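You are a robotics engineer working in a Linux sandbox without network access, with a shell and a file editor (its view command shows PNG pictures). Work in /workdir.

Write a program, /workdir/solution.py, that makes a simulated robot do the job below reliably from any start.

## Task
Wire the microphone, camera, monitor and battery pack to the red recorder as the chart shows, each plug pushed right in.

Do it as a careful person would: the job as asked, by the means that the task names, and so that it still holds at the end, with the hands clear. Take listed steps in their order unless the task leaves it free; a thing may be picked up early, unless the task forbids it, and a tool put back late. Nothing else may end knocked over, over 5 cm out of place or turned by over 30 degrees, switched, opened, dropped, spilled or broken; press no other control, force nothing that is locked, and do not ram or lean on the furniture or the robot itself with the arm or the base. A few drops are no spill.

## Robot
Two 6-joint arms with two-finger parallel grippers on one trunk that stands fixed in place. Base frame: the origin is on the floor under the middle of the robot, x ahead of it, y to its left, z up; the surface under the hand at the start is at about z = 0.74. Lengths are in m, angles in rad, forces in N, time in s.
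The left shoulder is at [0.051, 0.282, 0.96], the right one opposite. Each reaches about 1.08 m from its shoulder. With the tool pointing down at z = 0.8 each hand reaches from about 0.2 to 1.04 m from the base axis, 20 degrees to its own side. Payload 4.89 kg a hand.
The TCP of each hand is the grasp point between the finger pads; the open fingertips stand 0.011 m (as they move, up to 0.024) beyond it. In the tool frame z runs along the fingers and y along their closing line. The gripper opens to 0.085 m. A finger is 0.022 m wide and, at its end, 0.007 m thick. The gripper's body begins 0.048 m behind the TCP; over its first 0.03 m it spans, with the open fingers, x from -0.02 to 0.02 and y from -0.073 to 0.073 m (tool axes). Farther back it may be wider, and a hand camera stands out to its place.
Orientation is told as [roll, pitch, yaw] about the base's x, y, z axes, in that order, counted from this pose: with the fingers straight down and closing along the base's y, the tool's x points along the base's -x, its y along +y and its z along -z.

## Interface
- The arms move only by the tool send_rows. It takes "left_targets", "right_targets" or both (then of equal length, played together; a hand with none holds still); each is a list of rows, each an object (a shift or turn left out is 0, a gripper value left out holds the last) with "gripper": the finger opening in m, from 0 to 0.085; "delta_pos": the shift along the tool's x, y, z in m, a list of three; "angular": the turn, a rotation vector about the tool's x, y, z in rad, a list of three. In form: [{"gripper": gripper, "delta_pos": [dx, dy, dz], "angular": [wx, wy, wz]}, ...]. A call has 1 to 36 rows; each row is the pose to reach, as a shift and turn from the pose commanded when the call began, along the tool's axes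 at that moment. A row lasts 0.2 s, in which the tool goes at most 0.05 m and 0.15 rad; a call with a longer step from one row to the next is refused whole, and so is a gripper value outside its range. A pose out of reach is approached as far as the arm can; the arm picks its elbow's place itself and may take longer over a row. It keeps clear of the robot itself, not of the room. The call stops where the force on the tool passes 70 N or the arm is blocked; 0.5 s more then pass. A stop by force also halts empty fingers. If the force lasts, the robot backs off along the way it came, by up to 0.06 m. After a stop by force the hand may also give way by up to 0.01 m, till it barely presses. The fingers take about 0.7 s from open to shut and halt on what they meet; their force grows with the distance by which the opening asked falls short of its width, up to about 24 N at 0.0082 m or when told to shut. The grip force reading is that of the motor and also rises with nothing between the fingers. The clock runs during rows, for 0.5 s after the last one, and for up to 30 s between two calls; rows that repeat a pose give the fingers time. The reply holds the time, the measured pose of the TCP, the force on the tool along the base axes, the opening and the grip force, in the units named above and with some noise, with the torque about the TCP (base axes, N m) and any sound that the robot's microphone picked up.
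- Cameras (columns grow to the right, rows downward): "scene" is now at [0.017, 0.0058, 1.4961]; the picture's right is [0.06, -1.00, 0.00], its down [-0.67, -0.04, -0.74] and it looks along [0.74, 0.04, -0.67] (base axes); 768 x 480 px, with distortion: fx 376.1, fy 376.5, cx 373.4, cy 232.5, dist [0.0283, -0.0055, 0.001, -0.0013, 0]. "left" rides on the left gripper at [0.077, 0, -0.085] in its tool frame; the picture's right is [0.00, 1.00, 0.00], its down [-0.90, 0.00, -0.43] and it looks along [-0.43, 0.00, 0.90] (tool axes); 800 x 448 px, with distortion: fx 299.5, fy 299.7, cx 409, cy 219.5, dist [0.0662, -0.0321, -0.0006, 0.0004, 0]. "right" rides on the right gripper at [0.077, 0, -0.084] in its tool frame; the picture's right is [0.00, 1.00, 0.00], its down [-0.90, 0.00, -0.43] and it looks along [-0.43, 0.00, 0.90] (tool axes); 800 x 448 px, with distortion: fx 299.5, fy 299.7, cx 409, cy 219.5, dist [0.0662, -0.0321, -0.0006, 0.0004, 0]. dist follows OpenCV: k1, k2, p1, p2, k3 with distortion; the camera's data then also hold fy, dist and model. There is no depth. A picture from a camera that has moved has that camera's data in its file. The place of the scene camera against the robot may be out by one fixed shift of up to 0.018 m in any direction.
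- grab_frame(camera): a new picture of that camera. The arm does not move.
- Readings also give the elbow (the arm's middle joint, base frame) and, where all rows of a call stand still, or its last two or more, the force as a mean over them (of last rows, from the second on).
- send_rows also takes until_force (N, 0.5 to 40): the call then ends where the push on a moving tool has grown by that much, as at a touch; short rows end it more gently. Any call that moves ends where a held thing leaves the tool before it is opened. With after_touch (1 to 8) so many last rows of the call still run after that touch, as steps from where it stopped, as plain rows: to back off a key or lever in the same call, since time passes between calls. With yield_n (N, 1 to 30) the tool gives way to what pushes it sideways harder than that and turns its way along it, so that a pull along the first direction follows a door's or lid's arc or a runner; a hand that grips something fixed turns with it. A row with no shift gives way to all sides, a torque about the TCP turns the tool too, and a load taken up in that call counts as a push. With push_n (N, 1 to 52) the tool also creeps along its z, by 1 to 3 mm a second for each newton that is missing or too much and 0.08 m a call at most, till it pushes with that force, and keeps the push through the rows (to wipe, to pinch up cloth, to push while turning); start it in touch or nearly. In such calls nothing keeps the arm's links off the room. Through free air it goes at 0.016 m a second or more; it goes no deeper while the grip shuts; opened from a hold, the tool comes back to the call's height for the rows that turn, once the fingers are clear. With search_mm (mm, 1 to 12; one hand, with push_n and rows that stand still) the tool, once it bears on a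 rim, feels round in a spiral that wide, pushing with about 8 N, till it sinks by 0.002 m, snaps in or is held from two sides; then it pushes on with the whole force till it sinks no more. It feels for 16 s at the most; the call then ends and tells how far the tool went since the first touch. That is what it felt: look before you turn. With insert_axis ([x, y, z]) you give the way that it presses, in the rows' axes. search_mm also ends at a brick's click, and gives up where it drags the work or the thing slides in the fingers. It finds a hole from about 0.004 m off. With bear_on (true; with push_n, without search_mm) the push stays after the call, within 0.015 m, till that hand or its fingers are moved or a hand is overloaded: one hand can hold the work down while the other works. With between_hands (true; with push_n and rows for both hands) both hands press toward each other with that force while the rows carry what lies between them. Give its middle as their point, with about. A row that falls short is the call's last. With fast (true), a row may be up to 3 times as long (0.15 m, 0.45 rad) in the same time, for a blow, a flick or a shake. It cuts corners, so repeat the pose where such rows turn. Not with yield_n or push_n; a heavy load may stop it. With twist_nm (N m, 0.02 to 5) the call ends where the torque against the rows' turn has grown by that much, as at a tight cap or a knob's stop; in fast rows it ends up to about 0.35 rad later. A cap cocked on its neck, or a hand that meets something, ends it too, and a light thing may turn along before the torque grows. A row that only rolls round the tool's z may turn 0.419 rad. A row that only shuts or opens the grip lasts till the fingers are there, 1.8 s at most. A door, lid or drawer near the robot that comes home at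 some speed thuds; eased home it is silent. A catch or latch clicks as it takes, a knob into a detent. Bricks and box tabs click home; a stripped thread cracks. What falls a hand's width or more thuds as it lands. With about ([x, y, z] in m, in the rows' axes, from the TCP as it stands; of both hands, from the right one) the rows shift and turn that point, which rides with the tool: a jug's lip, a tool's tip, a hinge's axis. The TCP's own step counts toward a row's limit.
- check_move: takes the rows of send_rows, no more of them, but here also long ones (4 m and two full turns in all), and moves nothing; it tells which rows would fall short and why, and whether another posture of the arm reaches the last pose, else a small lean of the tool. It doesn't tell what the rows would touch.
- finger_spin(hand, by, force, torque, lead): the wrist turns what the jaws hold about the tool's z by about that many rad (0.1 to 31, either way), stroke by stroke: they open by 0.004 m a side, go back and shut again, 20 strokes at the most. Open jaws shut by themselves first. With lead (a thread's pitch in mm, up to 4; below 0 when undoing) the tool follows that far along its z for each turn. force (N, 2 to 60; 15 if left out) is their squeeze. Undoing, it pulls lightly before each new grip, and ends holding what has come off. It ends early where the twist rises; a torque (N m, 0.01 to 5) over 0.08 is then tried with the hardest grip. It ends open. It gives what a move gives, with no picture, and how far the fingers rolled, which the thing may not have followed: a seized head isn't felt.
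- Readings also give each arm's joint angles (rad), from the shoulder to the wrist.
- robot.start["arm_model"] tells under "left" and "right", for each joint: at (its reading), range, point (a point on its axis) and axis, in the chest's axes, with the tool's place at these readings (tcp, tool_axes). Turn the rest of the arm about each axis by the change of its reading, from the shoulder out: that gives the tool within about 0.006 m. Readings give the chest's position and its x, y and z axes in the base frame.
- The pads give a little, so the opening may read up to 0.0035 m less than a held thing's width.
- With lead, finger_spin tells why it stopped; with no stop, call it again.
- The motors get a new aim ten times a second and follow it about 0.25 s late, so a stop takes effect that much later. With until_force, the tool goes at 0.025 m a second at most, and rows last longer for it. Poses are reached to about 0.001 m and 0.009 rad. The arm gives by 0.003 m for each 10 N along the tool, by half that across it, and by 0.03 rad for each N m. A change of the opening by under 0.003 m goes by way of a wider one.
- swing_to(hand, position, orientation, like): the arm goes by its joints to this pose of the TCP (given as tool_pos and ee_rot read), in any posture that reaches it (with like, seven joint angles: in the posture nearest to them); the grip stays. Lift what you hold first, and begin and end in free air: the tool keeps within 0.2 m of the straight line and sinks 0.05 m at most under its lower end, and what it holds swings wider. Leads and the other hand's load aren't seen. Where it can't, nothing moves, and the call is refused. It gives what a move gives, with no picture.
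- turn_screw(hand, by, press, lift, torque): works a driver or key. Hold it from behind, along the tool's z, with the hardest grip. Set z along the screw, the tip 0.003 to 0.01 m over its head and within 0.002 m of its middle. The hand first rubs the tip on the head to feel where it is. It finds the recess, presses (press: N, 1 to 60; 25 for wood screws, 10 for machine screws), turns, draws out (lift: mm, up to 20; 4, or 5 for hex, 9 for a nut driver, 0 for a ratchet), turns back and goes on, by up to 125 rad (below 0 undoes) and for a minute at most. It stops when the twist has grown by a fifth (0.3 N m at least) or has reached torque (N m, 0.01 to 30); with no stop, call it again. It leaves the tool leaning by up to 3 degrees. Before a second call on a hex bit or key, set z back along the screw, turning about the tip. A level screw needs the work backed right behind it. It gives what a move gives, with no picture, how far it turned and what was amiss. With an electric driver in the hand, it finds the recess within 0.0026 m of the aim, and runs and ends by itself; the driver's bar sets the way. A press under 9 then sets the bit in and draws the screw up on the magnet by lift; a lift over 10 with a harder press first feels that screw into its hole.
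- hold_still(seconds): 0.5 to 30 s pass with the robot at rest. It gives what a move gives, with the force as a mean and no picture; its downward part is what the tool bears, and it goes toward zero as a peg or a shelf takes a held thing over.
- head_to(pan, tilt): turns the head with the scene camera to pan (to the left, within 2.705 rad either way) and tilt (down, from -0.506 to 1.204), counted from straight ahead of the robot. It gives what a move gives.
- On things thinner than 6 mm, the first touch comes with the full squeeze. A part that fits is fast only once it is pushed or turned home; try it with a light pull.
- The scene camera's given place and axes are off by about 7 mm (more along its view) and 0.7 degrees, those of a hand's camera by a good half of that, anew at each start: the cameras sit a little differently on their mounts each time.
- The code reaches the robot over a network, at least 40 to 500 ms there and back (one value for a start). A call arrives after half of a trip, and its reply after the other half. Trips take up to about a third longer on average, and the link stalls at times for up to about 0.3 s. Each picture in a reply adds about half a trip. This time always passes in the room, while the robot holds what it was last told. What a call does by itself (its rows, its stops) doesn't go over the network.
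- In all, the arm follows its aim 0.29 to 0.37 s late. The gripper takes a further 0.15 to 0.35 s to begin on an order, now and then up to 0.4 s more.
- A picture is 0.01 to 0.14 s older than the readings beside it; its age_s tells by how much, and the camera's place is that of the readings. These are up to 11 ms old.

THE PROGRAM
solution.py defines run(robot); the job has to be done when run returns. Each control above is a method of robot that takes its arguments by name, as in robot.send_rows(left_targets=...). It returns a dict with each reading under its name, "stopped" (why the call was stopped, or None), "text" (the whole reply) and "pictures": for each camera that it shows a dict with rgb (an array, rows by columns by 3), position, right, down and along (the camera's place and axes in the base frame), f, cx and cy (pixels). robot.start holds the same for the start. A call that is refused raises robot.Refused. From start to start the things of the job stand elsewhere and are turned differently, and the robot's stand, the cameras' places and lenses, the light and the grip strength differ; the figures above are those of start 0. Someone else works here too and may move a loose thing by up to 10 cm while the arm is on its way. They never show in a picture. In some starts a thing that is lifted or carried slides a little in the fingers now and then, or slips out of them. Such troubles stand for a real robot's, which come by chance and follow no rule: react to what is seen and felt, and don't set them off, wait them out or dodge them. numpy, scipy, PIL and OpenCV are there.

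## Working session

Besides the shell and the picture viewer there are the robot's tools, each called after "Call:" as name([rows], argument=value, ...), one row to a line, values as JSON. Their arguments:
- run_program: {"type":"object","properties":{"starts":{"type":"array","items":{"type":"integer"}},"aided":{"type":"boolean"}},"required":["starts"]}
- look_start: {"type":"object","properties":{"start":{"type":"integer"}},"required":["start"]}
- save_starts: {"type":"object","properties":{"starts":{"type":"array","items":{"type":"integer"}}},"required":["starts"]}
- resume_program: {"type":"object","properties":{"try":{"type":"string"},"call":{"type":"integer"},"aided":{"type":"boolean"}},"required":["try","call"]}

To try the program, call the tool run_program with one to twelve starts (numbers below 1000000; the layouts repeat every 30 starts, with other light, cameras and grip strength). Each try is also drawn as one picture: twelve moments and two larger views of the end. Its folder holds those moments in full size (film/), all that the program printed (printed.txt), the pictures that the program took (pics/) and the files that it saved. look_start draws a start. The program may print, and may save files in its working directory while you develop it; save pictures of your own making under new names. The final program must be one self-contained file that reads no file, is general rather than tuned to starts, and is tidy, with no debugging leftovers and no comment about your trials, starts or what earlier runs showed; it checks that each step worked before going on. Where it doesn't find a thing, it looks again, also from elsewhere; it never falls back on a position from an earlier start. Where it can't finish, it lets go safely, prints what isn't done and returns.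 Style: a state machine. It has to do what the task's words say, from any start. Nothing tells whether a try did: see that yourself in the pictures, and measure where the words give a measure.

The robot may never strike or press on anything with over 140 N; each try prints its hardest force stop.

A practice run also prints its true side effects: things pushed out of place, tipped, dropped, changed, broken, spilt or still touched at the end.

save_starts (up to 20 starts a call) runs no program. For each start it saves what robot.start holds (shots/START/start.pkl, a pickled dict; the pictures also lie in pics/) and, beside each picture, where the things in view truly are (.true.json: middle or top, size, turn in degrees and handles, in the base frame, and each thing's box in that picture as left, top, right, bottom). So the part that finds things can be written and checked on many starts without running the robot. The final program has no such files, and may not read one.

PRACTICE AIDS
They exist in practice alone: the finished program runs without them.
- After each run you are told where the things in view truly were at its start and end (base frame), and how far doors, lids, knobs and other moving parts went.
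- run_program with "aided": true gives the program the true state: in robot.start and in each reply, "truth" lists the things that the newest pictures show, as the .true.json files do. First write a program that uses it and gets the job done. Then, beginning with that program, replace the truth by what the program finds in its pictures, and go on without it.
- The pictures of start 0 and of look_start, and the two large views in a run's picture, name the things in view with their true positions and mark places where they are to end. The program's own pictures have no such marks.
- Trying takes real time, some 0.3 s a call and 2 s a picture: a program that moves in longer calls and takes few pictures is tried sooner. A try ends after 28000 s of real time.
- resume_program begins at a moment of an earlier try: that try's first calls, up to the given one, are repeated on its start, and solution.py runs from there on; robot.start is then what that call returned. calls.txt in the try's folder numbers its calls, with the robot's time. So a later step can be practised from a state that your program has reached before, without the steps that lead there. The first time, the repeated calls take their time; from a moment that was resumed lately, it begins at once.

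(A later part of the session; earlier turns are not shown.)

Call:
run_program(starts=[216,218,219,221,222,223,227,229,236,239])

```text
start 216: the program ran to its end; ended at 1351 s after 548 calls; force stops 0; side effects: none; picture: runs/034_start216/film.png
truly, at the start (base frame, m): red lead middle [0.951, -0.103, 0.746]; red plug middle [0.943, 0.155, 0.747], turned 7.0 degrees; red plug middle [0.955, -0.362, 0.746], turned 1.0 degrees; blue lead middle [0.734, -0.105, 0.743]; blue plug middle [0.782, 0.113, 0.746], turned -12.0 degrees; blue plug middle [0.687, -0.322, 0.746], turned -12.0 degrees; white lead middle [0.852, -0.075, 0.743]; white plug middle [0.843, 0.153, 0.746], turned 2.0 degrees; white plug middle [0.86, -0.302, 0.746], turned 2.0 degrees; yellow lead middle [0.89, -0.115, 0.743]; yellow plug middle [0.89, 0.142, 0.746], turned 0.0 degrees; yellow plug middle [0.89, -0.372, 0.746], turned 0.0 degrees; battery pack middle [0.715, -0.424, 0.771], turned -84.0 degrees; camera middle [0.671, 0.191, 0.781], turned -101.0 degrees; recorder middle [0.698, -0.117, 0.768], turned -88.0 degrees; monitor middle [0.866, -0.494, 0.795], turned -90.0 degrees
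truly, at the end (base frame, m): red lead middle [0.87, 0.031, 0.748]; red plug middle [1.032, 0.186, 0.749], turned 117.0 degrees; red plug middle [0.777, -0.017, 0.747], turned 124.0 degrees; blue lead middle [0.667, 0.044, 0.918]; blue plug middle [0.678, 0.176, 0.836], turned -10.0 degrees; blue plug middle [0.64, -0.08, 0.802], turned -13.0 degrees; white lead middle [0.696, -0.317, 0.767]; white plug middle [0.764, -0.113, 0.746], turned -35.0 degrees; white plug middle [0.684, -0.428, 0.817], turned -12.0 degrees; yellow lead middle [0.728, -0.096, 0.797]; yellow plug middle [0.618, -0.17, 0.802], turned 167.0 degrees; yellow plug middle [0.767, -0.232, 0.749], turned -6.0 degrees; microphone middle [0.829, 0.244, 0.82], turned -92.0 degrees; battery pack middle [0.711, -0.425, 0.771], turned -85.0 degrees; camera middle [0.671, 0.191, 0.781], turned -101.0 degrees; monitor middle [0.866, -0.494, 0.795], turned -90.0 degrees
[6] lead_round: the red lead is stuck fast
[11] lead_round: the red lead is stuck fast
[15] take_caught: the red plug is not in the fingers
[19] take_caught: the red plug is not in the fingers
[24] lead_round: the red lead is stuck fast
[40] insert: the white plug in battery OUT did not go in
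[53] take: a move was stopped: stopped in row 9 (right hand): the force on the tool changed by as much as was asked; the commanded pose now lies on the row's line, as far along as the tool got
[56] take: a move was stopped: stopped in row 5 (right hand): the force on the tool changed by as much as was asked; the commanded pose now lies on the row's line, as far along as the tool got
[59] take: a move was stopped: stopped in row 7 (right hand): the force on the tool changed by as much as was asked; the commanded pose now lies on the row's line, as far along as the tool got
[62] take: a move was stopped: stopped in row 8 (right hand): the force on the tool changed by as much as was asked; the commanded pose now lies on the row's line, as far along as the tool got
TIME CAP
plugged 4 setbacks 10 calls 548 [] real 3303s cpu 221s

start 218: the program ran to its end; ended at 1392 s after 480 calls; force stops 0; side effects: red lead is still touched; picture: runs/034_start218/film.png
truly, at the start (base frame, m): red lead middle [0.981, -0.112, 0.743]; red plug middle [1.004, 0.147, 0.746], turned -5.0 degrees; red plug middle [0.957, -0.371, 0.746], turned -5.0 degrees; blue lead middle [0.876, -0.173, 0.743]; blue plug middle [0.922, 0.044, 0.746], turned -9.0 degrees; blue plug middle [0.825, -0.39, 0.747], turned -13.0 degrees; white lead middle [0.929, -0.106, 0.743]; white plug middle [0.939, 0.121, 0.746], turned 1.0 degrees; white plug middle [0.917, -0.333, 0.746], turned -3.0 degrees; yellow lead middle [0.979, 0.049, 0.744]; yellow plug middle [0.976, 0.307, 0.746], turned 0.0 degrees; yellow plug middle [0.993, -0.207, 0.747], turned 8.0 degrees; battery pack middle [0.814, -0.281, 0.772], turned -78.0 degrees; camera middle [0.768, 0.13, 0.781], turned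 -85.0 degrees; recorder middle [0.803, -0.097, 0.767], turned -75.0 degrees; monitor middle [0.84, -0.52, 0.795], turned -99.0 degrees
truly, at the end (base frame, m): red lead middle [0.808, 0.114, 0.911]; red plug middle [0.888, 0.158, 0.961], turned -86.0 degrees; red plug middle [0.758, -0.037, 0.799], turned -85.0 degrees; blue lead middle [0.786, -0.002, 0.924]; blue plug middle [0.779, 0.117, 0.836], turned 5.0 degrees; blue plug middle [0.769, -0.082, 0.802], turned 15.0 degrees; white lead middle [0.835, -0.196, 0.857]; white plug middle [0.782, -0.126, 0.801], turned 90.0 degrees; white plug middle [0.751, -0.283, 0.817], turned -30.0 degrees; yellow lead middle [0.742, -0.342, 0.834]; yellow plug middle [0.793, -0.171, 0.802], turned -164.0 degrees; yellow plug middle [0.804, -0.513, 0.784], turned 171.0 degrees; camera middle [0.768, 0.13, 0.781], turned -85.0 degrees; battery pack middle [0.777, -0.283, 0.771], turned -90.0 degrees; microphone middle [0.844, 0.27, 0.82], turned -107.0 degrees; recorder middle [0.803, -0.097, 0.767], turned -75.0 degrees
[12] insert: the blue plug in camera OUT did not go in
[51] insert: the red plug in microphone OUT did not go in
[53] choose: no loose plug is seen within reach
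[56] choose: no loose plug is seen within reach
[59] choose: no loose plug is seen within reach
[62] choose: no loose plug is seen within reach
TIME CAP
plugged 7 setbacks 7 calls 480 [] real 3306s cpu 168s

start 219: the program ran to its end; ended at 1296 s after 496 calls; force stops 0; side effects: none; picture: runs/034_start219/film.png
truly, at the start (base frame, m): red lead middle [0.959, -0.006, 0.746]; red plug middle [0.941, 0.254, 0.746], turned 4.0 degrees; red plug middle [0.974, -0.266, 0.747], turned 4.0 degrees; blue lead middle [0.82, 0.034, 0.743]; blue plug middle [0.822, 0.256, 0.746], turned 0.0 degrees; blue plug middle [0.818, -0.189, 0.746], turned -1.0 degrees; white lead middle [0.855, -0.005, 0.743]; white plug middle [0.855, 0.223, 0.746], turned 0.0 degrees; white plug middle [0.855, -0.233, 0.746], turned 0.0 degrees; yellow lead middle [0.89, -0.015, 0.743]; yellow plug middle [0.89, 0.242, 0.746], turned 0.0 degrees; yellow plug middle [0.89, -0.272, 0.746], turned 0.0 degrees; battery pack middle [0.682, -0.198, 0.771], turned -98.0 degrees; camera middle [0.679, 0.236, 0.781], turned -112.0 degrees; recorder middle [0.727, -0.023, 0.767], turned -96.0 degrees; thumb nut middle [0.715, 0.48, 0.753], turned -90.0 degrees
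truly, at the end (base frame, m): red lead middle [0.784, 0.229, 0.853]; red plug middle [0.83, 0.359, 0.781], turned 76.0 degrees; red plug middle [0.707, 0.048, 0.799], turned 11.0 degrees; blue lead middle [0.731, 0.095, 0.869]; blue plug middle [0.683, 0.219, 0.836], turned -21.0 degrees; blue plug middle [0.702, 0.002, 0.802], turned -6.0 degrees; white lead middle [0.746, -0.109, 0.855]; white plug middle [0.697, -0.043, 0.802], turned 70.0 degrees; white plug middle [0.657, -0.195, 0.817], turned -23.0 degrees; yellow lead middle [0.808, -0.238, 0.823]; yellow plug middle [0.693, -0.088, 0.802], turned -6.0 degrees; yellow plug middle [0.841, -0.393, 0.784], turned -170.0 degrees; camera middle [0.679, 0.236, 0.781], turned -112.0 degrees; battery pack middle [0.682, -0.198, 0.771], turned -98.0 degrees; thumb nut middle [0.715, 0.48, 0.753], turned -90.0 degrees; thumb nut middle [0.715, 0.54, 0.753], turned -90.0 degrees
[56] aim: a move was stopped: stopped in row 31 (left hand): the force on the tool changed by as much as was asked; the commanded pose now lies on the row's line, as far along as the tool got
All four leads are wired.
plugged 8 setbacks 5 calls 496 [] real 2923s cpu 134s

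start 221: the program ran to its end; ended at 1383 s after 618 calls; force stops 0; side effects: none; picture: runs/034_start221/film.png
truly, at the start (base frame, m): red lead middle [1.068, -0.08, 0.745]; red plug middle [1.052, 0.18, 0.746], turned 5.0 degrees; red plug middle [1.085, -0.339, 0.746], turned 4.0 degrees; blue lead middle [0.906, -0.026, 0.743]; blue plug middle [0.918, 0.196, 0.746], turned -3.0 degrees; blue plug middle [0.894, -0.248, 0.746], turned -3.0 degrees; white lead middle [0.949, -0.028, 0.743]; white plug middle [0.952, 0.2, 0.746], turned -1.0 degrees; white plug middle [0.945, -0.255, 0.746], turned -1.0 degrees; yellow lead middle [0.99, -0.067, 0.743]; yellow plug middle [0.992, 0.191, 0.746], turned 0.0 degrees; yellow plug middle [0.989, -0.324, 0.746], turned 0.0 degrees; battery pack middle [0.794, -0.275, 0.771], turned -117.0 degrees; recorder middle [0.831, -0.089, 0.767], turned -98.0 degrees
truly, at the end (base frame, m): red lead middle [0.977, -0.024, 0.758]; red plug middle [1.025, 0.207, 0.75], turned -23.0 degrees; blue lead middle [0.816, 0.036, 0.928]; blue plug middle [0.798, 0.129, 0.836], turned 18.0 degrees; blue plug middle [0.806, -0.063, 0.802], turned -9.0 degrees; white lead middle [0.853, -0.185, 0.837]; white plug middle [0.799, -0.108, 0.803], turned 68.0 degrees; white plug middle [0.771, -0.263, 0.817], turned -55.0 degrees; yellow lead middle [0.896, -0.295, 0.818]; yellow plug middle [0.793, -0.153, 0.801], turned -8.0 degrees; yellow plug middle [0.906, -0.431, 0.784], turned 180.0 degrees; microphone middle [0.91, 0.3, 0.82], turned -92.0 degrees; monitor middle [0.942, -0.432, 0.795], turned -90.0 degrees; battery pack middle [0.794, -0.275, 0.771], turned -117.0 degrees; camera middle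 [0.785, 0.139, 0.781], turned -72.0 degrees; white spacer middle [0.88, 0.43, 0.757], turned -90.0 degrees
[4] lead_round: the red plug is not in the fingers
[9] take_caught: the caught red lead is out of reach
[12] take_caught: the fingers met something on their way to the plug
[17] take_caught: the fingers met something on their way to the plug
[21] take_caught: the fingers met something on their way to the plug
[65] lay_down: a move was stopped: stopped in row 8 (left hand): the force on the tool changed by as much as was asked; the commanded pose now lies on the row's line, as far along as the tool got
TIME CAP
plugged 6 setbacks 8 calls 618 [] real 3307s cpu 273s

start 222: the program ran to its end; ended at 1095 s after 439 calls; force stops 0; side effects: none; picture: runs/034_start222/film.png
truly, at the start (base frame, m): red lead middle [0.949, 0.091, 0.744]; red plug middle [0.992, 0.346, 0.746], turned -10.0 degrees; red plug middle [0.906, -0.165, 0.746], turned -9.0 degrees; blue lead middle [0.798, -0.026, 0.743]; blue plug middle [0.781, 0.196, 0.746], turned 4.0 degrees; blue plug middle [0.815, -0.248, 0.746], turned 4.0 degrees; white lead middle [0.845, -0.023, 0.743]; white plug middle [0.833, 0.205, 0.746], turned 3.0 degrees; white plug middle [0.855, -0.25, 0.746], turned 3.0 degrees; yellow lead middle [0.89, -0.015, 0.743]; yellow plug middle [0.89, 0.242, 0.746], turned 0.0 degrees; yellow plug middle [0.89, -0.272, 0.746], turned 0.0 degrees; battery pack middle [0.672, -0.216, 0.771], turned -73.0 degrees; camera middle [0.681, 0.257, 0.781], turned -90.0 degrees; monitor middle [0.906, -0.394, 0.795], turned -108.0 degrees; recorder middle [0.716, -0.011, 0.767], turned -91.0 degrees
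truly, at the end (base frame, m): red lead middle [0.744, 0.226, 0.877]; red plug middle [0.795, 0.351, 0.781], turned 160.0 degrees; red plug middle [0.689, 0.059, 0.799], turned 102.0 degrees; blue lead middle [0.738, 0.119, 0.887]; blue plug middle [0.691, 0.244, 0.836], turned 0.0 degrees; blue plug middle [0.689, 0.012, 0.802], turned -1.0 degrees; white lead middle [0.731, -0.119, 0.863]; white plug middle [0.686, -0.033, 0.802], turned 73.0 degrees; white plug middle [0.647, -0.224, 0.818], turned -28.0 degrees; yellow lead middle [0.81, -0.23, 0.839]; yellow plug middle [0.686, -0.079, 0.802], turned -2.0 degrees; yellow plug middle [0.872, -0.383, 0.784], turned 163.0 degrees; camera middle [0.681, 0.257, 0.781], turned -90.0 degrees; battery pack middle [0.672, -0.216, 0.771], turned -73.0 degrees; thumb nut middle [0.715, 0.48, 0.753], turned -90.0 degrees; thumb nut middle [0.715, 0.54, 0.753], turned -90.0 degrees
[4] draw_out: a move was stopped: stopped in row 1 (left hand): the held thing left the tool; the commanded pose is now the measured one
All four leads are wired.
plugged 8 setbacks 4 calls 439 [] real 2418s cpu 134s

start 223: the program ran to its end; ended at 1089 s after 390 calls; force stops 0; side effects: none; picture: runs/034_start223/film.png
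truly, at the start (base frame, m): red lead middle [1.046, -0.013, 0.744]; red plug middle [1.038, 0.247, 0.746], turned 2.0 degrees; red plug middle [1.056, -0.272, 0.746], turned 0.0 degrees; blue lead middle [0.874, -0.011, 0.743]; blue plug middle [0.85, 0.21, 0.746], turned 6.0 degrees; blue plug middle [0.898, -0.233, 0.746], turned 6.0 degrees; white lead middle [0.947, 0.033, 0.743]; white plug middle [0.94, 0.261, 0.746], turned 2.0 degrees; white plug middle [0.953, -0.195, 0.746], turned 2.0 degrees; yellow lead middle [0.99, -0.015, 0.743]; yellow plug middle [0.99, 0.242, 0.746], turned 0.0 degrees; yellow plug middle [0.99, -0.272, 0.746], turned 0.0 degrees; camera middle [0.76, 0.21, 0.781], turned -91.0 degrees; battery pack middle [0.795, -0.27, 0.771], turned -108.0 degrees; recorder middle [0.787, -0.047, 0.767], turned -82.0 degrees; microphone middle [0.864, 0.361, 0.82], turned -72.0 degrees
truly, at the end (base frame, m): red lead middle [0.8, 0.149, 0.856]; red plug middle [0.828, 0.35, 0.781], turned -150.0 degrees; red plug middle [0.749, 0.018, 0.799], turned -111.0 degrees; blue lead middle [0.788, 0.072, 0.919]; blue plug middle [0.77, 0.191, 0.838], turned 0.0 degrees; blue plug middle [0.757, -0.027, 0.803], turned 8.0 degrees; white lead middle [0.82, -0.151, 0.893]; white plug middle [0.762, -0.073, 0.802], turned 82.0 degrees; white plug middle [0.77, -0.263, 0.818], turned -62.0 degrees; yellow lead middle [0.743, -0.312, 0.822]; yellow plug middle [0.768, -0.119, 0.802], turned 8.0 degrees; yellow plug middle [0.808, -0.469, 0.784], turned -177.0 degrees; battery pack middle [0.795, -0.27, 0.771], turned -108.0 degrees; camera middle [0.761, 0.206, 0.781], turned -90.0 degrees; thumb nut middle [0.815, 0.48, 0.753], turned -90.0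 degrees; microphone middle [0.863, 0.361, 0.82], turned -72.0 degrees
[33] let_go: a move was stopped: stopped in row 3 (right hand): the force on the tool changed by as much as was asked; the commanded pose now lies on the row's line, as far along as the tool got
[34] recover: a move was stopped: stopped in row 3 (right hand): the force on the tool changed by as much as was asked; the commanded pose now lies on the row's line, as far along as the tool got
[35] recover: a move was stopped: stopped in row 2 (right hand): the force on the tool changed by as much as was asked; the commanded pose now lies on the row's line, as far along as the tool got
All four leads are wired.
plugged 8 setbacks 5 calls 390 [] real 2542s cpu 115s

start 227: the program ran to its end; ended at 1375 s after 479 calls; force stops 0; side effects: none; picture: runs/034_start227/film.png
truly, at the start (base frame, m): red lead middle [1.017, -0.058, 0.746]; red plug middle [1.012, 0.203, 0.746], turned 1.0 degrees; red plug middle [1.02, -0.319, 0.746], turned 1.0 degrees; blue lead middle [0.87, -0.075, 0.743]; blue plug middle [0.87, 0.147, 0.746], turned 0.0 degrees; blue plug middle [0.87, -0.297, 0.746], turned 0.0 degrees; white lead middle [0.905, -0.055, 0.743]; white plug middle [0.905, 0.173, 0.746], turned 0.0 degrees; white plug middle [0.905, -0.283, 0.746], turned 0.0 degrees; yellow lead middle [0.94, -0.065, 0.743]; yellow plug middle [0.94, 0.192, 0.746], turned 0.0 degrees; yellow plug middle [0.94, -0.322, 0.746], turned 0.0 degrees; battery pack middle [0.727, -0.31, 0.771], turned -114.0 degrees; monitor middle [0.912, -0.438, 0.795], turned -75.0 degrees; camera middle [0.768, 0.24, 0.781], turned -100.0 degrees; recorder middle [0.772, -0.056, 0.767], turned -85.0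 degrees
truly, at the end (base frame, m): red lead middle [0.822, 0.125, 0.837]; red plug middle [0.901, 0.305, 0.781], turned 32.0 degrees; red plug middle [0.739, 0.011, 0.799], turned -101.0 degrees; blue lead middle [0.793, 0.091, 0.864]; blue plug middle [0.776, 0.225, 0.836], turned -9.0 degrees; blue plug middle [0.743, -0.035, 0.802], turned 4.0 degrees; white lead middle [0.791, -0.188, 0.852]; white plug middle [0.746, -0.081, 0.801], turned 80.0 degrees; white plug middle [0.703, -0.3, 0.817], turned -55.0 degrees; yellow lead middle [0.864, -0.265, 0.834]; yellow plug middle [0.75, -0.127, 0.802], turned -177.0 degrees; yellow plug middle [0.878, -0.447, 0.784], turned -164.0 degrees; battery pack middle [0.727, -0.31, 0.771], turned -114.0 degrees; thumb nut middle [0.765, 0.43, 0.753], turned -90.0 degrees; camera middle [0.768, 0.24, 0.781], turned -100.0 degrees; thumb nut middle [0.765, 0.49, 0.753], turned -90.0 degrees
[38] insert: the yellow plug in recorder SCREEN did not go in
All four leads are wired.
plugged 8 setbacks 4 calls 479 [] real 3089s cpu 129s

start 229: the program ran to its end; ended at 1402 s after 536 calls; force stops 0; side effects: none; picture: runs/034_start229/film.png
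truly, at the start (base frame, m): red lead middle [0.958, -0.067, 0.745]; red plug middle [0.966, 0.193, 0.746], turned -1.0 degrees; red plug middle [0.951, -0.326, 0.748], turned -4.0 degrees; blue lead middle [0.812, -0.066, 0.743]; blue plug middle [0.809, 0.157, 0.746], turned 1.0 degrees; blue plug middle [0.815, -0.288, 0.746], turned 1.0 degrees; white lead middle [0.857, -0.074, 0.743]; white plug middle [0.857, 0.154, 0.746], turned 0.0 degrees; white plug middle [0.856, -0.302, 0.746], turned 0.0 degrees; yellow lead middle [0.89, -0.065, 0.743]; yellow plug middle [0.89, 0.192, 0.746], turned 0.0 degrees; yellow plug middle [0.89, -0.322, 0.746], turned 0.0 degrees; battery pack middle [0.677, -0.272, 0.771], turned -63.0 degrees; recorder middle [0.717, -0.078, 0.767], turned -104.0 degrees; camera middle [0.713, 0.182, 0.781], turned -77.0 degrees; monitor middle [0.841, -0.429, 0.795], turned -92.0 degrees
truly, at the end (base frame, m): red lead middle [0.861, 0.135, 0.775]; red plug middle [0.841, 0.291, 0.782], turned 89.0 degrees; red plug middle [0.892, 0.03, 0.75], turned 51.0 degrees; blue lead middle [0.746, 0.03, 0.893]; blue plug middle [0.724, 0.17, 0.836], turned 13.0 degrees; blue plug middle [0.696, -0.049, 0.802], turned -14.0 degrees; white lead middle [0.733, -0.173, 0.857]; white plug middle [0.685, -0.093, 0.802], turned 60.0 degrees; white plug middle [0.654, -0.284, 0.817], turned -17.0 degrees; yellow lead middle [0.785, -0.287, 0.825]; yellow plug middle [0.674, -0.138, 0.802], turned -13.0 degrees; yellow plug middle [0.805, -0.428, 0.784], turned 178.0 degrees; wiring chart middle [1.054, -0.091, 0.873], turned -90.0 degrees; camera middle [0.713, 0.182, 0.781], turned -77.0 degrees; recorder middle [0.718, -0.078, 0.767], turned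 -104.0 degrees; microphone middle [0.875, 0.302, 0.82], turned -72.0 degrees
[53] insert: the red plug in recorder MIC did not go in
[57] aim: a move was stopped: stopped in row 3 (left hand): the force on the tool changed by as much as was asked; the commanded pose now lies on the row's line, as far along as the tool got
TIME CAP
plugged 7 setbacks 5 calls 536 [] real 3302s cpu 189s

start 236: the program ran to its end; ended at 1389 s after 545 calls; force stops 0; side effects: blue lead is still touched; white lead is still touched; picture: runs/034_start236/film.png
truly, at the start (base frame, m): red lead middle [1.05, -0.01, 0.744]; red plug middle [1.05, 0.25, 0.747], turned 0.0 degrees; red plug middle [1.059, -0.269, 0.747], turned 11.0 degrees; blue lead middle [0.892, -0.12, 0.743]; blue plug middle [0.912, 0.101, 0.749], turned -8.0 degrees; blue plug middle [0.884, -0.343, 0.746], turned -2.0 degrees; white lead middle [0.881, -0.02, 0.743]; white plug middle [0.909, 0.206, 0.746], turned -8.0 degrees; white plug middle [0.852, -0.246, 0.746], turned -7.0 degrees; yellow lead middle [0.99, -0.015, 0.743]; yellow plug middle [0.99, 0.242, 0.746], turned 0.0 degrees; yellow plug middle [0.99, -0.272, 0.746], turned 0.0 degrees; camera middle [0.798, 0.191, 0.781], turned -58.0 degrees; thumb nut middle [0.815, 0.48, 0.753], turned -90.0 degrees; microphone middle [0.896, 0.353, 0.82], turned -98.0 degrees; battery pack middle [0.773, -0.212, 0.771], turned -92.0 degrees
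truly, at the end (base frame, m): red lead middle [0.876, 0.178, 0.765]; red plug middle [0.861, 0.357, 0.781], turned -99.0 degrees; red plug middle [0.922, 0.001, 0.751], turned 72.0 degrees; blue lead middle [0.845, 0.089, 0.864]; blue plug middle [0.814, 0.186, 0.836], turned 33.0 degrees; blue plug middle [0.768, 0.001, 0.802], turned 5.0 degrees; white lead middle [0.826, -0.112, 0.827]; white plug middle [0.772, -0.044, 0.802], turned 82.0 degrees; white plug middle [0.747, -0.211, 0.818], turned -47.0 degrees; yellow lead middle [0.899, -0.2, 0.813]; yellow plug middle [0.778, -0.09, 0.802], turned 8.0 degrees; yellow plug middle [0.945, -0.394, 0.785], turned -168.0 degrees; recorder middle [0.797, -0.019, 0.767], turned -84.0 degrees; camera middle [0.798, 0.191, 0.781], turned -58.0 degrees; wiring chart middle [1.152, -0.008, 0.873], turned -91.0 degrees; battery pack middle [0.773, -0.212, 0.771], turned -92.0 degrees
[47] take: the red plug is not in the fingers
[50] choose: no loose plug is seen within reach
[53] choose: no loose plug is seen within reach
[56] choose: no loose plug is seen within reach
[59] choose: no loose plug is seen within reach
[62] choose: no loose plug is seen within reach
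[65] choose: no loose plug is seen within reach
[68] choose: no loose plug is seen within reach
TIME CAP
plugged 7 setbacks 11 calls 545 [] real 3304s cpu 226s

start 239: the program ran to its end; ended at 1402 s after 644 calls; force stops 0; side effects: none; picture: runs/034_start239/film.png
truly, at the start (base frame, m): red lead middle [0.954, -0.083, 0.744]; red plug middle [0.916, 0.174, 0.746], turned 8.0 degrees; red plug middle [0.992, -0.339, 0.746], turned 9.0 degrees; blue lead middle [0.748, 0.045, 0.743]; blue plug middle [0.762, 0.267, 0.746], turned -4.0 degrees; blue plug middle [0.733, -0.177, 0.747], turned -4.0 degrees; white lead middle [0.846, -0.024, 0.743]; white plug middle [0.847, 0.204, 0.746], turned 0.0 degrees; white plug middle [0.845, -0.251, 0.746], turned 0.0 degrees; yellow lead middle [0.89, -0.015, 0.743]; yellow plug middle [0.89, 0.242, 0.746], turned 0.0 degrees; yellow plug middle [0.89, -0.272, 0.746], turned 0.0 degrees; camera middle [0.671, 0.236, 0.781], turned -85.0 degrees; battery pack middle [0.731, -0.27, 0.771], turned -93.0 degrees; microphone middle [0.833, 0.378, 0.82], turned -97.0 degrees; recorder middle [0.722, -0.007, 0.768], turned -77.0 degrees
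truly, at the end (base frame, m): red lead middle [0.944, -0.061, 0.75]; red plug middle [0.935, 0.191, 0.746], turned -3.0 degrees; red plug middle [0.932, -0.275, 0.749], turned 11.0 degrees; blue lead middle [0.662, 0.149, 0.817]; blue plug middle [0.682, 0.224, 0.836], turned -173.0 degrees; blue plug middle [0.651, 0.027, 0.802], turned -166.0 degrees; white lead middle [0.767, -0.138, 0.802]; white plug middle [0.828, 0.055, 0.746], turned -19.0 degrees; white plug middle [0.704, -0.269, 0.818], turned -48.0 degrees; yellow lead middle [0.791, -0.218, 0.822]; yellow plug middle [0.674, -0.061, 0.802], turned 14.0 degrees; yellow plug middle [0.829, -0.379, 0.784], turned 177.0 degrees; battery pack middle [0.731, -0.27, 0.771], turned -93.0 degrees; camera middle [0.671, 0.236, 0.781], turned -85.0 degrees; monitor middle [0.864, -0.382, 0.795], turned -93.0 degrees; microphone middle [0.833, 0.378, 0.82], turned -97.0 degrees
[18] aim: a move was stopped: stopped in row 6 (left hand): the force on the tool changed by as much as was asked; the commanded pose now lies on the row's line, as far along as the tool got
[22] aim: a move was stopped: stopped in row 5 (right hand): the force on the tool changed by as much as was asked; the commanded pose now lies on the row's line, as far along as the tool got
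[26] aim: a move was stopped: stopped in row 8 (right hand): the force on the tool changed by as much as was asked; the commanded pose now lies on the row's line, as far along as the tool got
[29] take: the blue plug is not in the fingers
[34] aim: a move was stopped: stopped in row 12 (left hand): the force on the tool changed by as much as was asked; the commanded pose now lies on the row's line, as far along as the tool got
[37] take: the blue plug is not in the fingers
[42] aim: a move was stopped: stopped in row 20 (left hand): the force on the tool changed by as much as was asked; the commanded pose now lies on the row's line, as far along as the tool got
[50] aim: a move was stopped: stopped in row 4 (left hand): the force on the tool changed by as much as was asked; the commanded pose now lies on the row's line, as far along as the tool got
[57] take: the blue plug is not in the fingers
[61] take: the blue plug is not in the fingers
TIME CAP
plugged 5 setbacks 15 calls 644 [] real 3304s cpu 168s
```

```bash
cd /workdir; cat dev/sm2.sh; cat dev/lg.sh; dev/sm2.sh 34 216 | cut -c1-190
```

```text
#!/bin/bash
# one line per move
for s in "${@:2}"; do echo "#### $s"; awk '/^   plan/{printf "\n[%d] %s %s %s %s ", n+1, substr($2,1,1), $3, ($4=="(\x27shift\x27,")?"SHIFT":$7, ""; for(i=1;i<=NF;i++) if($i=="cost"||$i=="pitch"||$i=="roll") printf "%s ", $(i+1); if($NF<0.007) printf "PINCH "} /took/{n=$7} /^TROUBLE/{printf "!%s ", substr($0,9,45)} /SNAP/{printf "snap "} /POP/{printf "POP@%s ",$1} /THUD/{printf "THUD@%s ",$1} /^== (lead_round|draw_out|clasp_device|press_again)/{printf "%s ",$2} /^== choose/{c=$4} /^== take /{printf "(%s ",$4}' runs/0$1_start$s/log.txt | sed 's/  */ /g; s/\(!no loose plug is seen within reach \)\+/!noplug /; s/\(!the recorder was not found \)\+/!norec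 /'; echo; done
#!/bin/bash
# lg.sh RUN START FROMCALL TOCALL
awk -v a=$3 -v b=$4 '$1+0>=a && $1 ~ /^[0-9]+$/ && $1+0<=b {p=1} $1 ~ /^[0-9]+$/ && $1+0>b {exit} p' runs/0$1_start$2/log.txt | grep -v -E 'took|^   (blue|yellow|white|red|plan|device)' | sed -E 's/stopped in row/STOP/; s/ \((left|right) hand\)//; s/the force on the tool changed.*//; s/it sank and bears.*/sank/; s/\.[0-9]([] ])/\1/g; s/ +/ /g; s/\[ /[/g; s/ \]/]/g; s/ t[0-9]+ / /; s/w0\.0/w/' | cut -c1-110
#### 216
clasp_device 
[5] l red SHIFT 1.3/2.9 90 -6 lead_round !the red lead is stuck fast 
[10] l red SHIFT 4.5/9.9 90 0 lead_round !the red lead is stuck fast !the red plug is not in the fingers 
[15] l red SHIFT 7.9/19.1 60 -12 !the red plug is not in the fingers 
[19] l red SHIFT 8.6/26.0 60 -12 
[23] l red SHIFT 3.9/20.9 110 -6 lead_round !the red lead is stuck fast 
[27] r blue recorder 0.5/0.9 45 0 (314) snap 
[32] l blue camera 0.9/2.5 55 0 (342) snap 
[37] r white battery 10.6/12.6 55 -6 (372) !the white plug in battery OUT did not go in 
[42] r white battery 2.0/3.9 45 0 (418) snap 
[47] r yellow recorder 2.6/15.3 55 -6 (447) snap 
[52] r yellow monitor 6.5/20.8 55 0 (482) !a move was stopped: stopped in row 9 (right h 
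[55] r yellow monitor 3.4/20.8 55 0 (497) !a move was stopped: stopped in row 5 (right h 
[58] r yellow monitor 1.8/23.2 55 -6 (512) !a move was stopped: stopped in row 7 (right h 
[61] r white recorder 2.1/26.1 45 6 (536) !a move was stopped: stopped in row 8 (right h 
```

View /workdir/runs/034_start216/film.png

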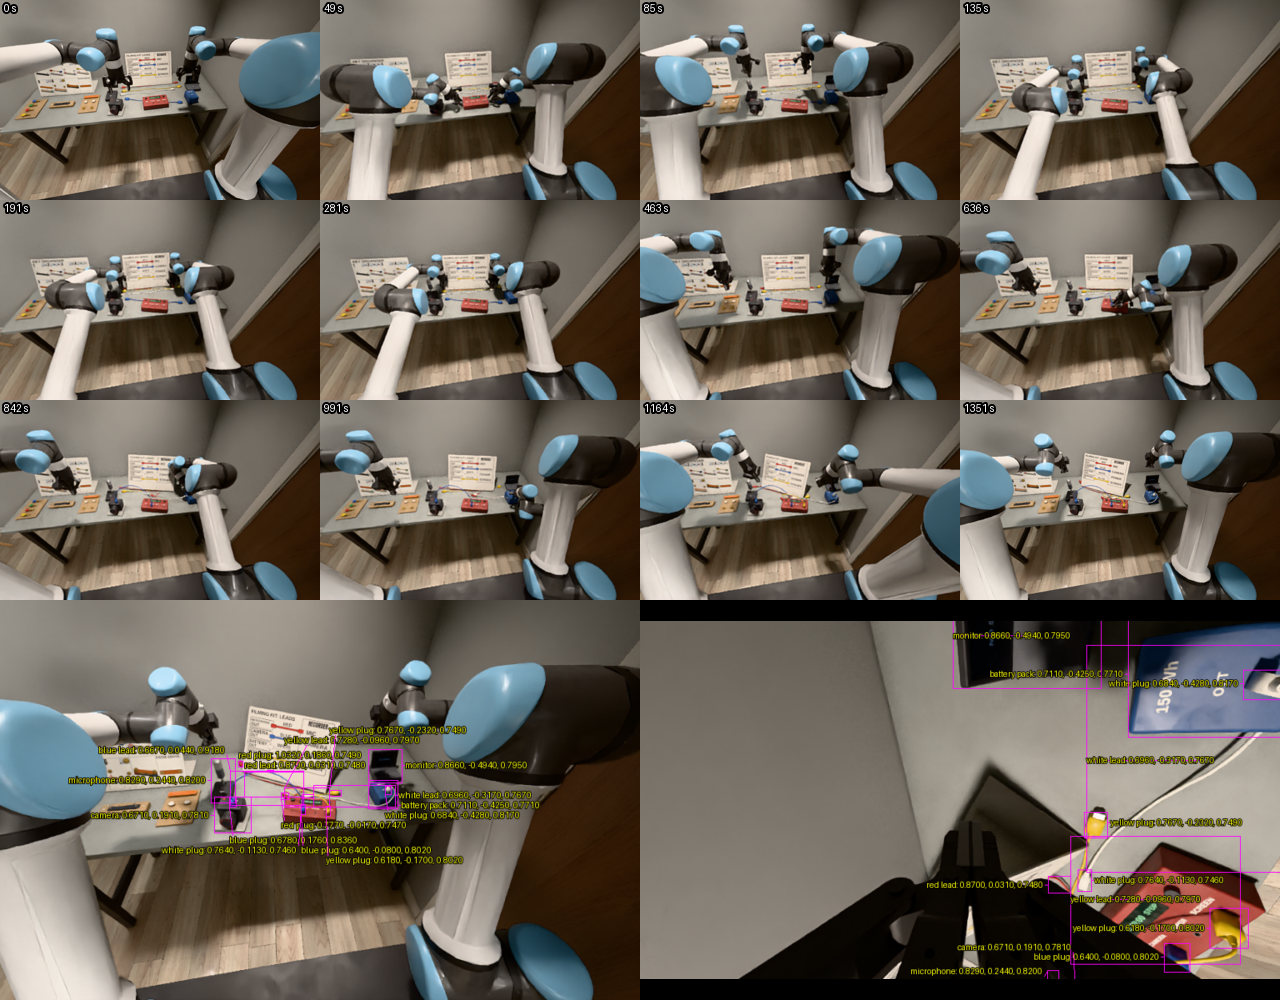

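```bash
cd /workdir; cat src/g3_snags.py
```

```text
# ------------------------------------------------------ leads that are caught

# Ways for the tail of a held plug: ahead and outward from the middle of the chart's foot, height
# over the table, and the plug's heading in degrees from outward round toward the robot.
ROUND_CORNER = [(0.0, 0.226, 0.002, 10), (-0.009, 0.222, 0.007, 30), (-0.014, 0.212, 0.011, 55),
                (-0.016, 0.204, 0.012, 65)]
ALONG_FOOT = [(-0.017, 0.19, 0.012, 90), (-0.017, 0.165, 0.012, 115), (-0.017, 0.075, 0.012, 120)]
AND_BACK = [(-0.016, 0.11, 0.012, 90), (-0.012, 0.165, 0.004, 45)]
NEAR_CORNER = 0.165   # a lead that goes in farther out than this may draw its plug into the fold
LED_ROUND = 0.135   # how far out the lead goes in after its plug has gone along the foot
TAIL = 0.025        # from a plug's middle to where its cable can bend
LEANS, ROLLS = np.radians(range(-60, 61, 10)), np.radians(range(-165, 166, 15))
CLASP = 0.04        # the opening of fingers that carry a device between them


@dataclass
class Snag:
    """A lead that is caught under a device, or in the chart's fold; the dicts go by each side's hand."""
    colour: str
    thing: str
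    ends: dict             # the plug
    entries: dict = None   # how far out from the chart's middle the lead goes in
    free: dict = None      # the length of the lead from the plug to there
    tries: int = 0

    @property
    def both_ends(self):
        return min(self.entries.values()) > NEAR_CORNER

    @property
    def hand(self):
        """The hand that is to peel the lead out of the chart."""
        right, left = self.entries["right"], self.entries["left"]
        return "right" if right > NEAR_CORNER >= left or right > left + 0.1 else "left"

    @property
    def far_entry(self):
        return LED_ROUND if self.both_ends else self.entries[OTHER[self.hand]]

    @property
    def length(self):
        """From the peeling hand's plug to where the lead comes out of the chart again."""
        return self.free[self.hand] + self.entries[self.hand] + self.far_entry

    def advance(self, hand, gain):
        self.free[hand] += max(gain, 0)
        self.entries[hand] -= max(gain, 0)

    def way_to_foot(self, hand, chart):
        """A way that brings a plug before the place where its lead goes in."""
        plug, outward = self.ends[hand], -SIDE[hand]
        u, ahead, height = chart.local(plug.p - TAIL * plug.R[:, 2])
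        x, y, _ = plug.R[:, 2] @ chart.R
        heading = np.degrees(np.arctan2(-y, outward * x))
        if self.entries[hand] > CHART_WIDTH / 2 - 0.02 and ahead > -0.02:
            return [place for place in ROUND_CORNER if place[3] >= min(heading, 65)]
        return [(min(ahead, -0.016), outward * u, max(height, 0.012), heading)]

    def peeling(self):
        """A way that peels the lead off along the chart's foot, with the plug askew to the pull."""
        entry, free = self.entries[self.hand], self.free[self.hand]
        lengths = np.arange(free + 0.015, self.length + 0.14, 0.025)
        angles = np.radians(np.interp(lengths, (0.06, 0.15, 0.3), (125, 100, 85)))
        heights = np.minimum(0.42 * lengths - 0.01, 0.095)
        reach = np.sqrt((lengths - TAIL) ** 2 - heights ** 2)
        outs = np.maximum(entry + free - lengths + reach * np.cos(angles), -0.02)
        headings = np.interp(lengths, (0.08, 0.3), (85, 45))
        return np.column_stack([0.005 - reach * np.sin(angles), outs, heights, headings]).tolist()


def ends_of(plugs):
    return dict(zip(HANDS, sorted(plugs, key=lambda plug: -plug.p[1])))


def depth_under(name, poses, places):
    """How far the deepest of some places lies inside a device's footprint; below 0 if outside."""
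    _, half_u, _, half_v, _ = SOLIDS[name][0]
    u, v, _ = np.moveaxis(poses.inverse().points(places), -1, 0)
    return np.minimum(half_u - np.abs(u), half_v - np.abs(v)).max(-1)


def device_snags(scene):
    """Leads that lie straight, and yet across a device's footprint."""
    for colour, plugs in scene.loose.items():
        if len(plugs) == 2 and distance(plugs[0].p, plugs[1].p) > LEADS[colour].length + 0.02:
            for name, pose in scene.room.devices.items():
                if depth_under(name, pose, np.linspace(plugs[0].p, plugs[1].p, 100)) > 0.012:
                    yield Snag(colour, name, ends_of(plugs))


def along_foot(sights, chart, colour):
    """Places on the table close before the chart where a lead's colour is seen."""
    strip, shape = chart @ Pose(np.array([-CHART_WIDTH / 2, -0.02, 0.002]), np.eye(3)), (420, 24)
    tints, weights = 0, 1e-3
    for sight in sights:
        laid, weight = sight.view.on_plane(sight.tints[colour] / TINT_UNIT, strip, 0.001, shape)
        free, depth = lay(sight.depth, sight.view.homography(strip, 0.001), shape, cv2.INTER_NEAREST)
        tints, weights = tints + laid * weight * (depth < free), weights + weight * (depth < free)
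    j, i = np.nonzero(tints / weights > 0.6)
    return strip.points(0.001 * np.column_stack([i, j, 0 * i]))


def chart_snags(scene, sights):
    """Leads that can be followed from both plugs to the chart, and no further."""
    chart, half = scene.room.chart, CHART_WIDTH / 2
    for colour, plugs in scene.loose.items():
        if len(plugs) < 2:
            continue
        ends = ends_of(plugs)
        seen = np.vstack([scene.cables[colour], along_foot(sights, chart, colour)])
        _, ahead, height = chart.local(seen).T
        seen = seen[(ahead < -0.08) | (height < 0.012)]   # the views agree on much that is not there
        places = np.vstack([[ends[hand].p for hand in HANDS], 0.004 * np.unique(np.round(seen / 0.004), axis=0)])
        tree = cKDTree(places)
        lengths = dijkstra(tree.sparse_distance_matrix(tree, 0.022), indices=[0, 1])
        last = np.argmax(np.nan_to_num(lengths, posinf=0), 1)
        u, ahead, _ = chart.local(places[last]).T
        outs = u * [-1, 1]
        if np.isinf(lengths[0, 1]) and ahead.min() > -0.015 and outs.max() < half + 0.05 and outs.sum() > 0.02:
            entries = np.minimum(outs, half)
            free = lengths[[0, 1], last] + outs - entries
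            # A lead that leaves its plug right behind a corner is hooked there, whatever is seen beyond.
            for k, hand in enumerate(HANDS):
                u, ahead, _ = chart.local(ends[hand].p - 0.04 * ends[hand].R[:, 2])
                if ahead > -0.002 and abs(abs(u) - half) < 0.02:
                    entries[k], free[k] = half, abs(u) - half + 0.04
            yield Snag(colour, "chart", ends, dict(zip(HANDS, entries)), dict(zip(HANDS, free)))


def way_points(chart, hand, way):
    """Places and headings of a plug along a way, in the base frame and at short steps."""
    way = np.array(way, float)
    steps = np.maximum(distance(way[1:, :3], way[:-1, :3]) / 0.035, np.abs(np.diff(way[:, 3])) / 32)
    legs = [np.linspace(a, b, int(count) + 2)[1:] for a, b, count in zip(way, way[1:], steps)]
    ahead, out, height, heading = np.vstack([way[0], *legs]).T
    heading = np.radians(heading)
    headings = np.column_stack([-SIDE[hand] * np.cos(heading), -np.sin(heading), 0 * heading]) @ chart.R.T
    tails = chart.points(np.column_stack([-SIDE[hand] * out, ahead, height + 0.002]))
    return tails + TAIL * headings, headings


def turning_cost(angles):
    return 2 * angles ** 2 + 6 * angles ** 4


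class Haul:
    """Every lean and wrist roll that a hand may have while its fingertips follow a way."""

    def __init__(self, hand, chart, way, obstacles):
        self.hand, self.angles = hand, combinations(LEANS, LEANS, ROLLS).T
        self.places, headings = way_points(chart, hand, way)
        self.stages, fingers = [], leaning_direction(self.angles[:, :2])
        for place, heading in zip(self.places, headings):
            poses = from_coordinates(hand, np.column_stack([place - FINGERTIP * fingers, self.angles]))
            poses = poses.shifted(np.outer(fingertip_drop(poses.R, THICK), UP))
            centres, radii, room = arm_balls(hand, poses, body_balls(THICK))
            cost = nearness(obstacles.clearance(centres, radii) - 0.008, 0.006) + nearness(room - 0.004, 0.002)
            self.stages.append((poses, cost, heading, place[2] - TABLE))

    def plan(self, move):
        """The cost of taking a held plug along the way, and the best tool poses for it."""
        values, later = [], np.zeros((len(LEANS), len(LEANS), len(ROLLS)))
        for poses, cost, heading, height in reversed(self.stages):
            plug = poses.R @ move.grasp.held.R
            slope, twist = np.abs(plug[:, 2, 2]), 1 - plug[:, 2] @ move.plug.R[2]
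            # Close to the chart little cable is free to bend, so that the heading counts most there.
            cost = cost + (12 if height < 0.03 else 2) * (1 - plug[..., 2] @ heading) + twist
            cost += 300 * np.maximum(0.028 * slope - 0.004 - height, 0)
            later = cost.reshape(later.shape) + later
            values.insert(0, later.ravel())
            for axis, angles in enumerate((LEANS, LEANS, ROLLS)):
                turns = turning_cost(np.subtract.outer(angles, angles))
                later = np.moveaxis((np.moveaxis(later, axis, -1)[..., None, :] + turns).min(-1), -1, axis)
        angles, totals, path = to_coordinates(self.hand, move.grasp.tool)[3:], [], []
        for value, (poses, *_) in zip(values, self.stages):
            value = value + turning_cost(self.angles - angles).sum(1)
            angles = self.angles[np.argmin(value)]
            totals.append(value.min())
            path.append(poses[np.argmin(value)])
        return totals[0], path


def plan_hold(hand, chart, obstacles):
    """A pose for the shut fingers low on the chart's face, as near its middle as the hand can reach."""
    across, lean, bearing, roll = combinations(np.arange(0, 0.19, 0.014), np.radians(range(25, 71, 5)),
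                                               np.radians(range(-20, 71, 10)), np.arange(4) * np.pi / 2)
    places = chart_panel(chart).points(np.column_stack([-SIDE[hand] * across, 0 * across + 0.045, 0 * across]))
    z = leaning_direction(np.column_stack([np.cos(bearing), -SIDE[hand] * np.sin(bearing)]) * lean[:, None])
    poses = Pose(places - FINGERTIP * z, frame(z, -AHEAD) @ turn(UP, roll))
    cost = 40 * across + z[:, 2] + 2 * np.abs(z[:, 1] + 0.4 * SIDE[hand])
    cost += pose_cost(hand, poses, body_balls(0), obstacles)
    cost += HOPELESS * (arm_balls(hand, poses.shifted(0.012 * AHEAD), body_balls(0))[2] < 0.002)
    if cost.min() > HOPELESS:
        raise Trouble(f"the {hand} hand finds no place to hold the chart")
    return poses[np.argmin(cost)]


def spot_before_chart(move, chart, obstacles, wanted):
    """Where to lay a freed plug, about so far out along the chart's foot, and the cost of that."""
    out, ahead = combinations(np.arange(0.18, 0.33, 0.01), (-0.012, -0.018, -0.024, -0.03))
    spots = chart @ Pose(np.column_stack([-SIDE[move.hand] * out, ahead, 0 * out + THICK / 2]),
                         frame(-SIDE[move.hand] * AHEAD, UP))
    cost = 40 * np.abs(out - wanted) + 40 * np.abs(ahead + 0.018)
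    cost += pose_cost(move.hand, laying(move.grasp, move.plug, spots), body_balls(0.022), obstacles)
    cost += nearness(obstacles.clearance(spots.points([(0, 0, 0), (0, 0, 0.02)]), 0.016, table=False), 0.003)
    return cost.min(), spots.shifted(0)[np.argmin(cost)]


def plan_straightening(scene, colour):
    """A move that brings a freed lead back into line with the chart's foot, or None."""
    chart, span = scene.room.chart, LEADS[colour].length + 0.04
    if len(scene.loose[colour]) < 2:
        return None
    ends = ends_of(scene.loose[colour])
    astray = {hand: distance(chart.local(plug.p), (-SIDE[hand] * span / 2, -0.018, 0))
              for hand, plug in ends.items()}
    hand = max(astray, key=astray.get)
    if astray[hand] < 0.045:
        return None
    other_arm = parked_arm(OTHER[hand])
    grasps = scene.grasps(hand, colour, ends[hand], other_arm, 80, FOR_SHIFTING)
    moves = [Move(hand, colour, ends[hand], grasps[k], grasps.cost[k]) for k in np.argsort(grasps.cost)[:60:3]]
    wanted = min(span - abs(chart.local(ends[OTHER[hand]].p)[0]), span / 2 + 0.02)
    for move in moves:
        cost, move.spot = spot_before_chart(move, chart, scene.obstacles(other_arm, colour), wanted)
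        move.cost += cost + angle_between(move.grasp.tool.R, laying(move.grasp, move.plug, move.spot).R)
    return cheapest(moves) if least_cost(moves) < 40 else None


def clear_place(scene, snag):
    """A pose, little shifted and turned, at which a device stands clear of all leads."""
    du, dv, yaw = combinations(np.arange(-0.02, 0.021, 0.005), np.arange(-0.046, 0.047, 0.002),
                               np.radians(range(-24, 25, 3)))
    poses = scene.room.devices[snag.thing] @ Pose(np.column_stack([du, dv, 0 * du]), turn(UP, yaw))
    places = [np.linspace(*(plug.p for plug in plugs), 60) for plugs in scene.loose.values() if len(plugs) == 2]
    for name, pose in scene.room.devices.items():
        if name != snag.thing:
            u0, u1, v0, v1, _ = SOLIDS[name][0]
            corners = pose.points([(u0 - 0.02, v0, 0), (u1 + 0.02, v0, 0), (u1 + 0.02, v1, 0), (u0 - 0.02, v1, 0)])
            places += list(np.linspace(corners, np.roll(corners, 1, 0), 10))
    gap = -depth_under(snag.thing, poses, np.vstack(places))
    cost = nearness(gap - 0.011, 0.004) + (np.hypot(du, dv) / 0.042) ** 8 + (yaw / 0.4) ** 4
    return poses[np.argmin(cost)]


def plan_clasp(hand, scene, name, places, other_arm):
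    """A tool pose in a device's axes, with both fingertips on its end, that suits some places of it."""
    _, half_u, _, _, top = SOLIDS[name][0]
    lean, tilt, flip = combinations(np.radians(range(20, 61, 5)), np.radians(range(-30, 31, 10)), (0, np.pi))
    R = turn(AHEAD, tilt) @ turn(LEFT, -SIDE[hand] * lean) @ turn(UP, flip) @ FINGERS_DOWN
    edge = np.array([-SIDE[hand] * half_u, 0, top - 0.007]) - np.outer(np.abs(R[:, 2, 1]), UP) * CLASP / 2
    tool = Pose(edge - 0.011 * R[..., 0] * np.sign(SIDE[hand] * R[:, :1, 0]) - FINGERTIP * R[..., 2], R)
    cost = 3 * np.abs(lean - 0.6) + 4 * np.abs(tilt)
    for place in places:
        room = Room(scene.room.chart, {**scene.room.devices, name: place})
        obstacles = replace(scene, room=room).obstacles(other_arm)
        beside = place @ tool.shifted(-0.004 * SIDE[hand] * AHEAD)
        cost += pose_cost(hand, beside, body_balls(CLASP), obstacles)
        cost += nearness(obstacles.clearance(beside.points(finger_balls(CLASP)[:, :3]), 0.004), 0.002)
    if cost.min() > HOPELESS:
        raise Trouble(f"the {hand} hand cannot get at the {name}")
    return tool[np.argmin(cost)]
```

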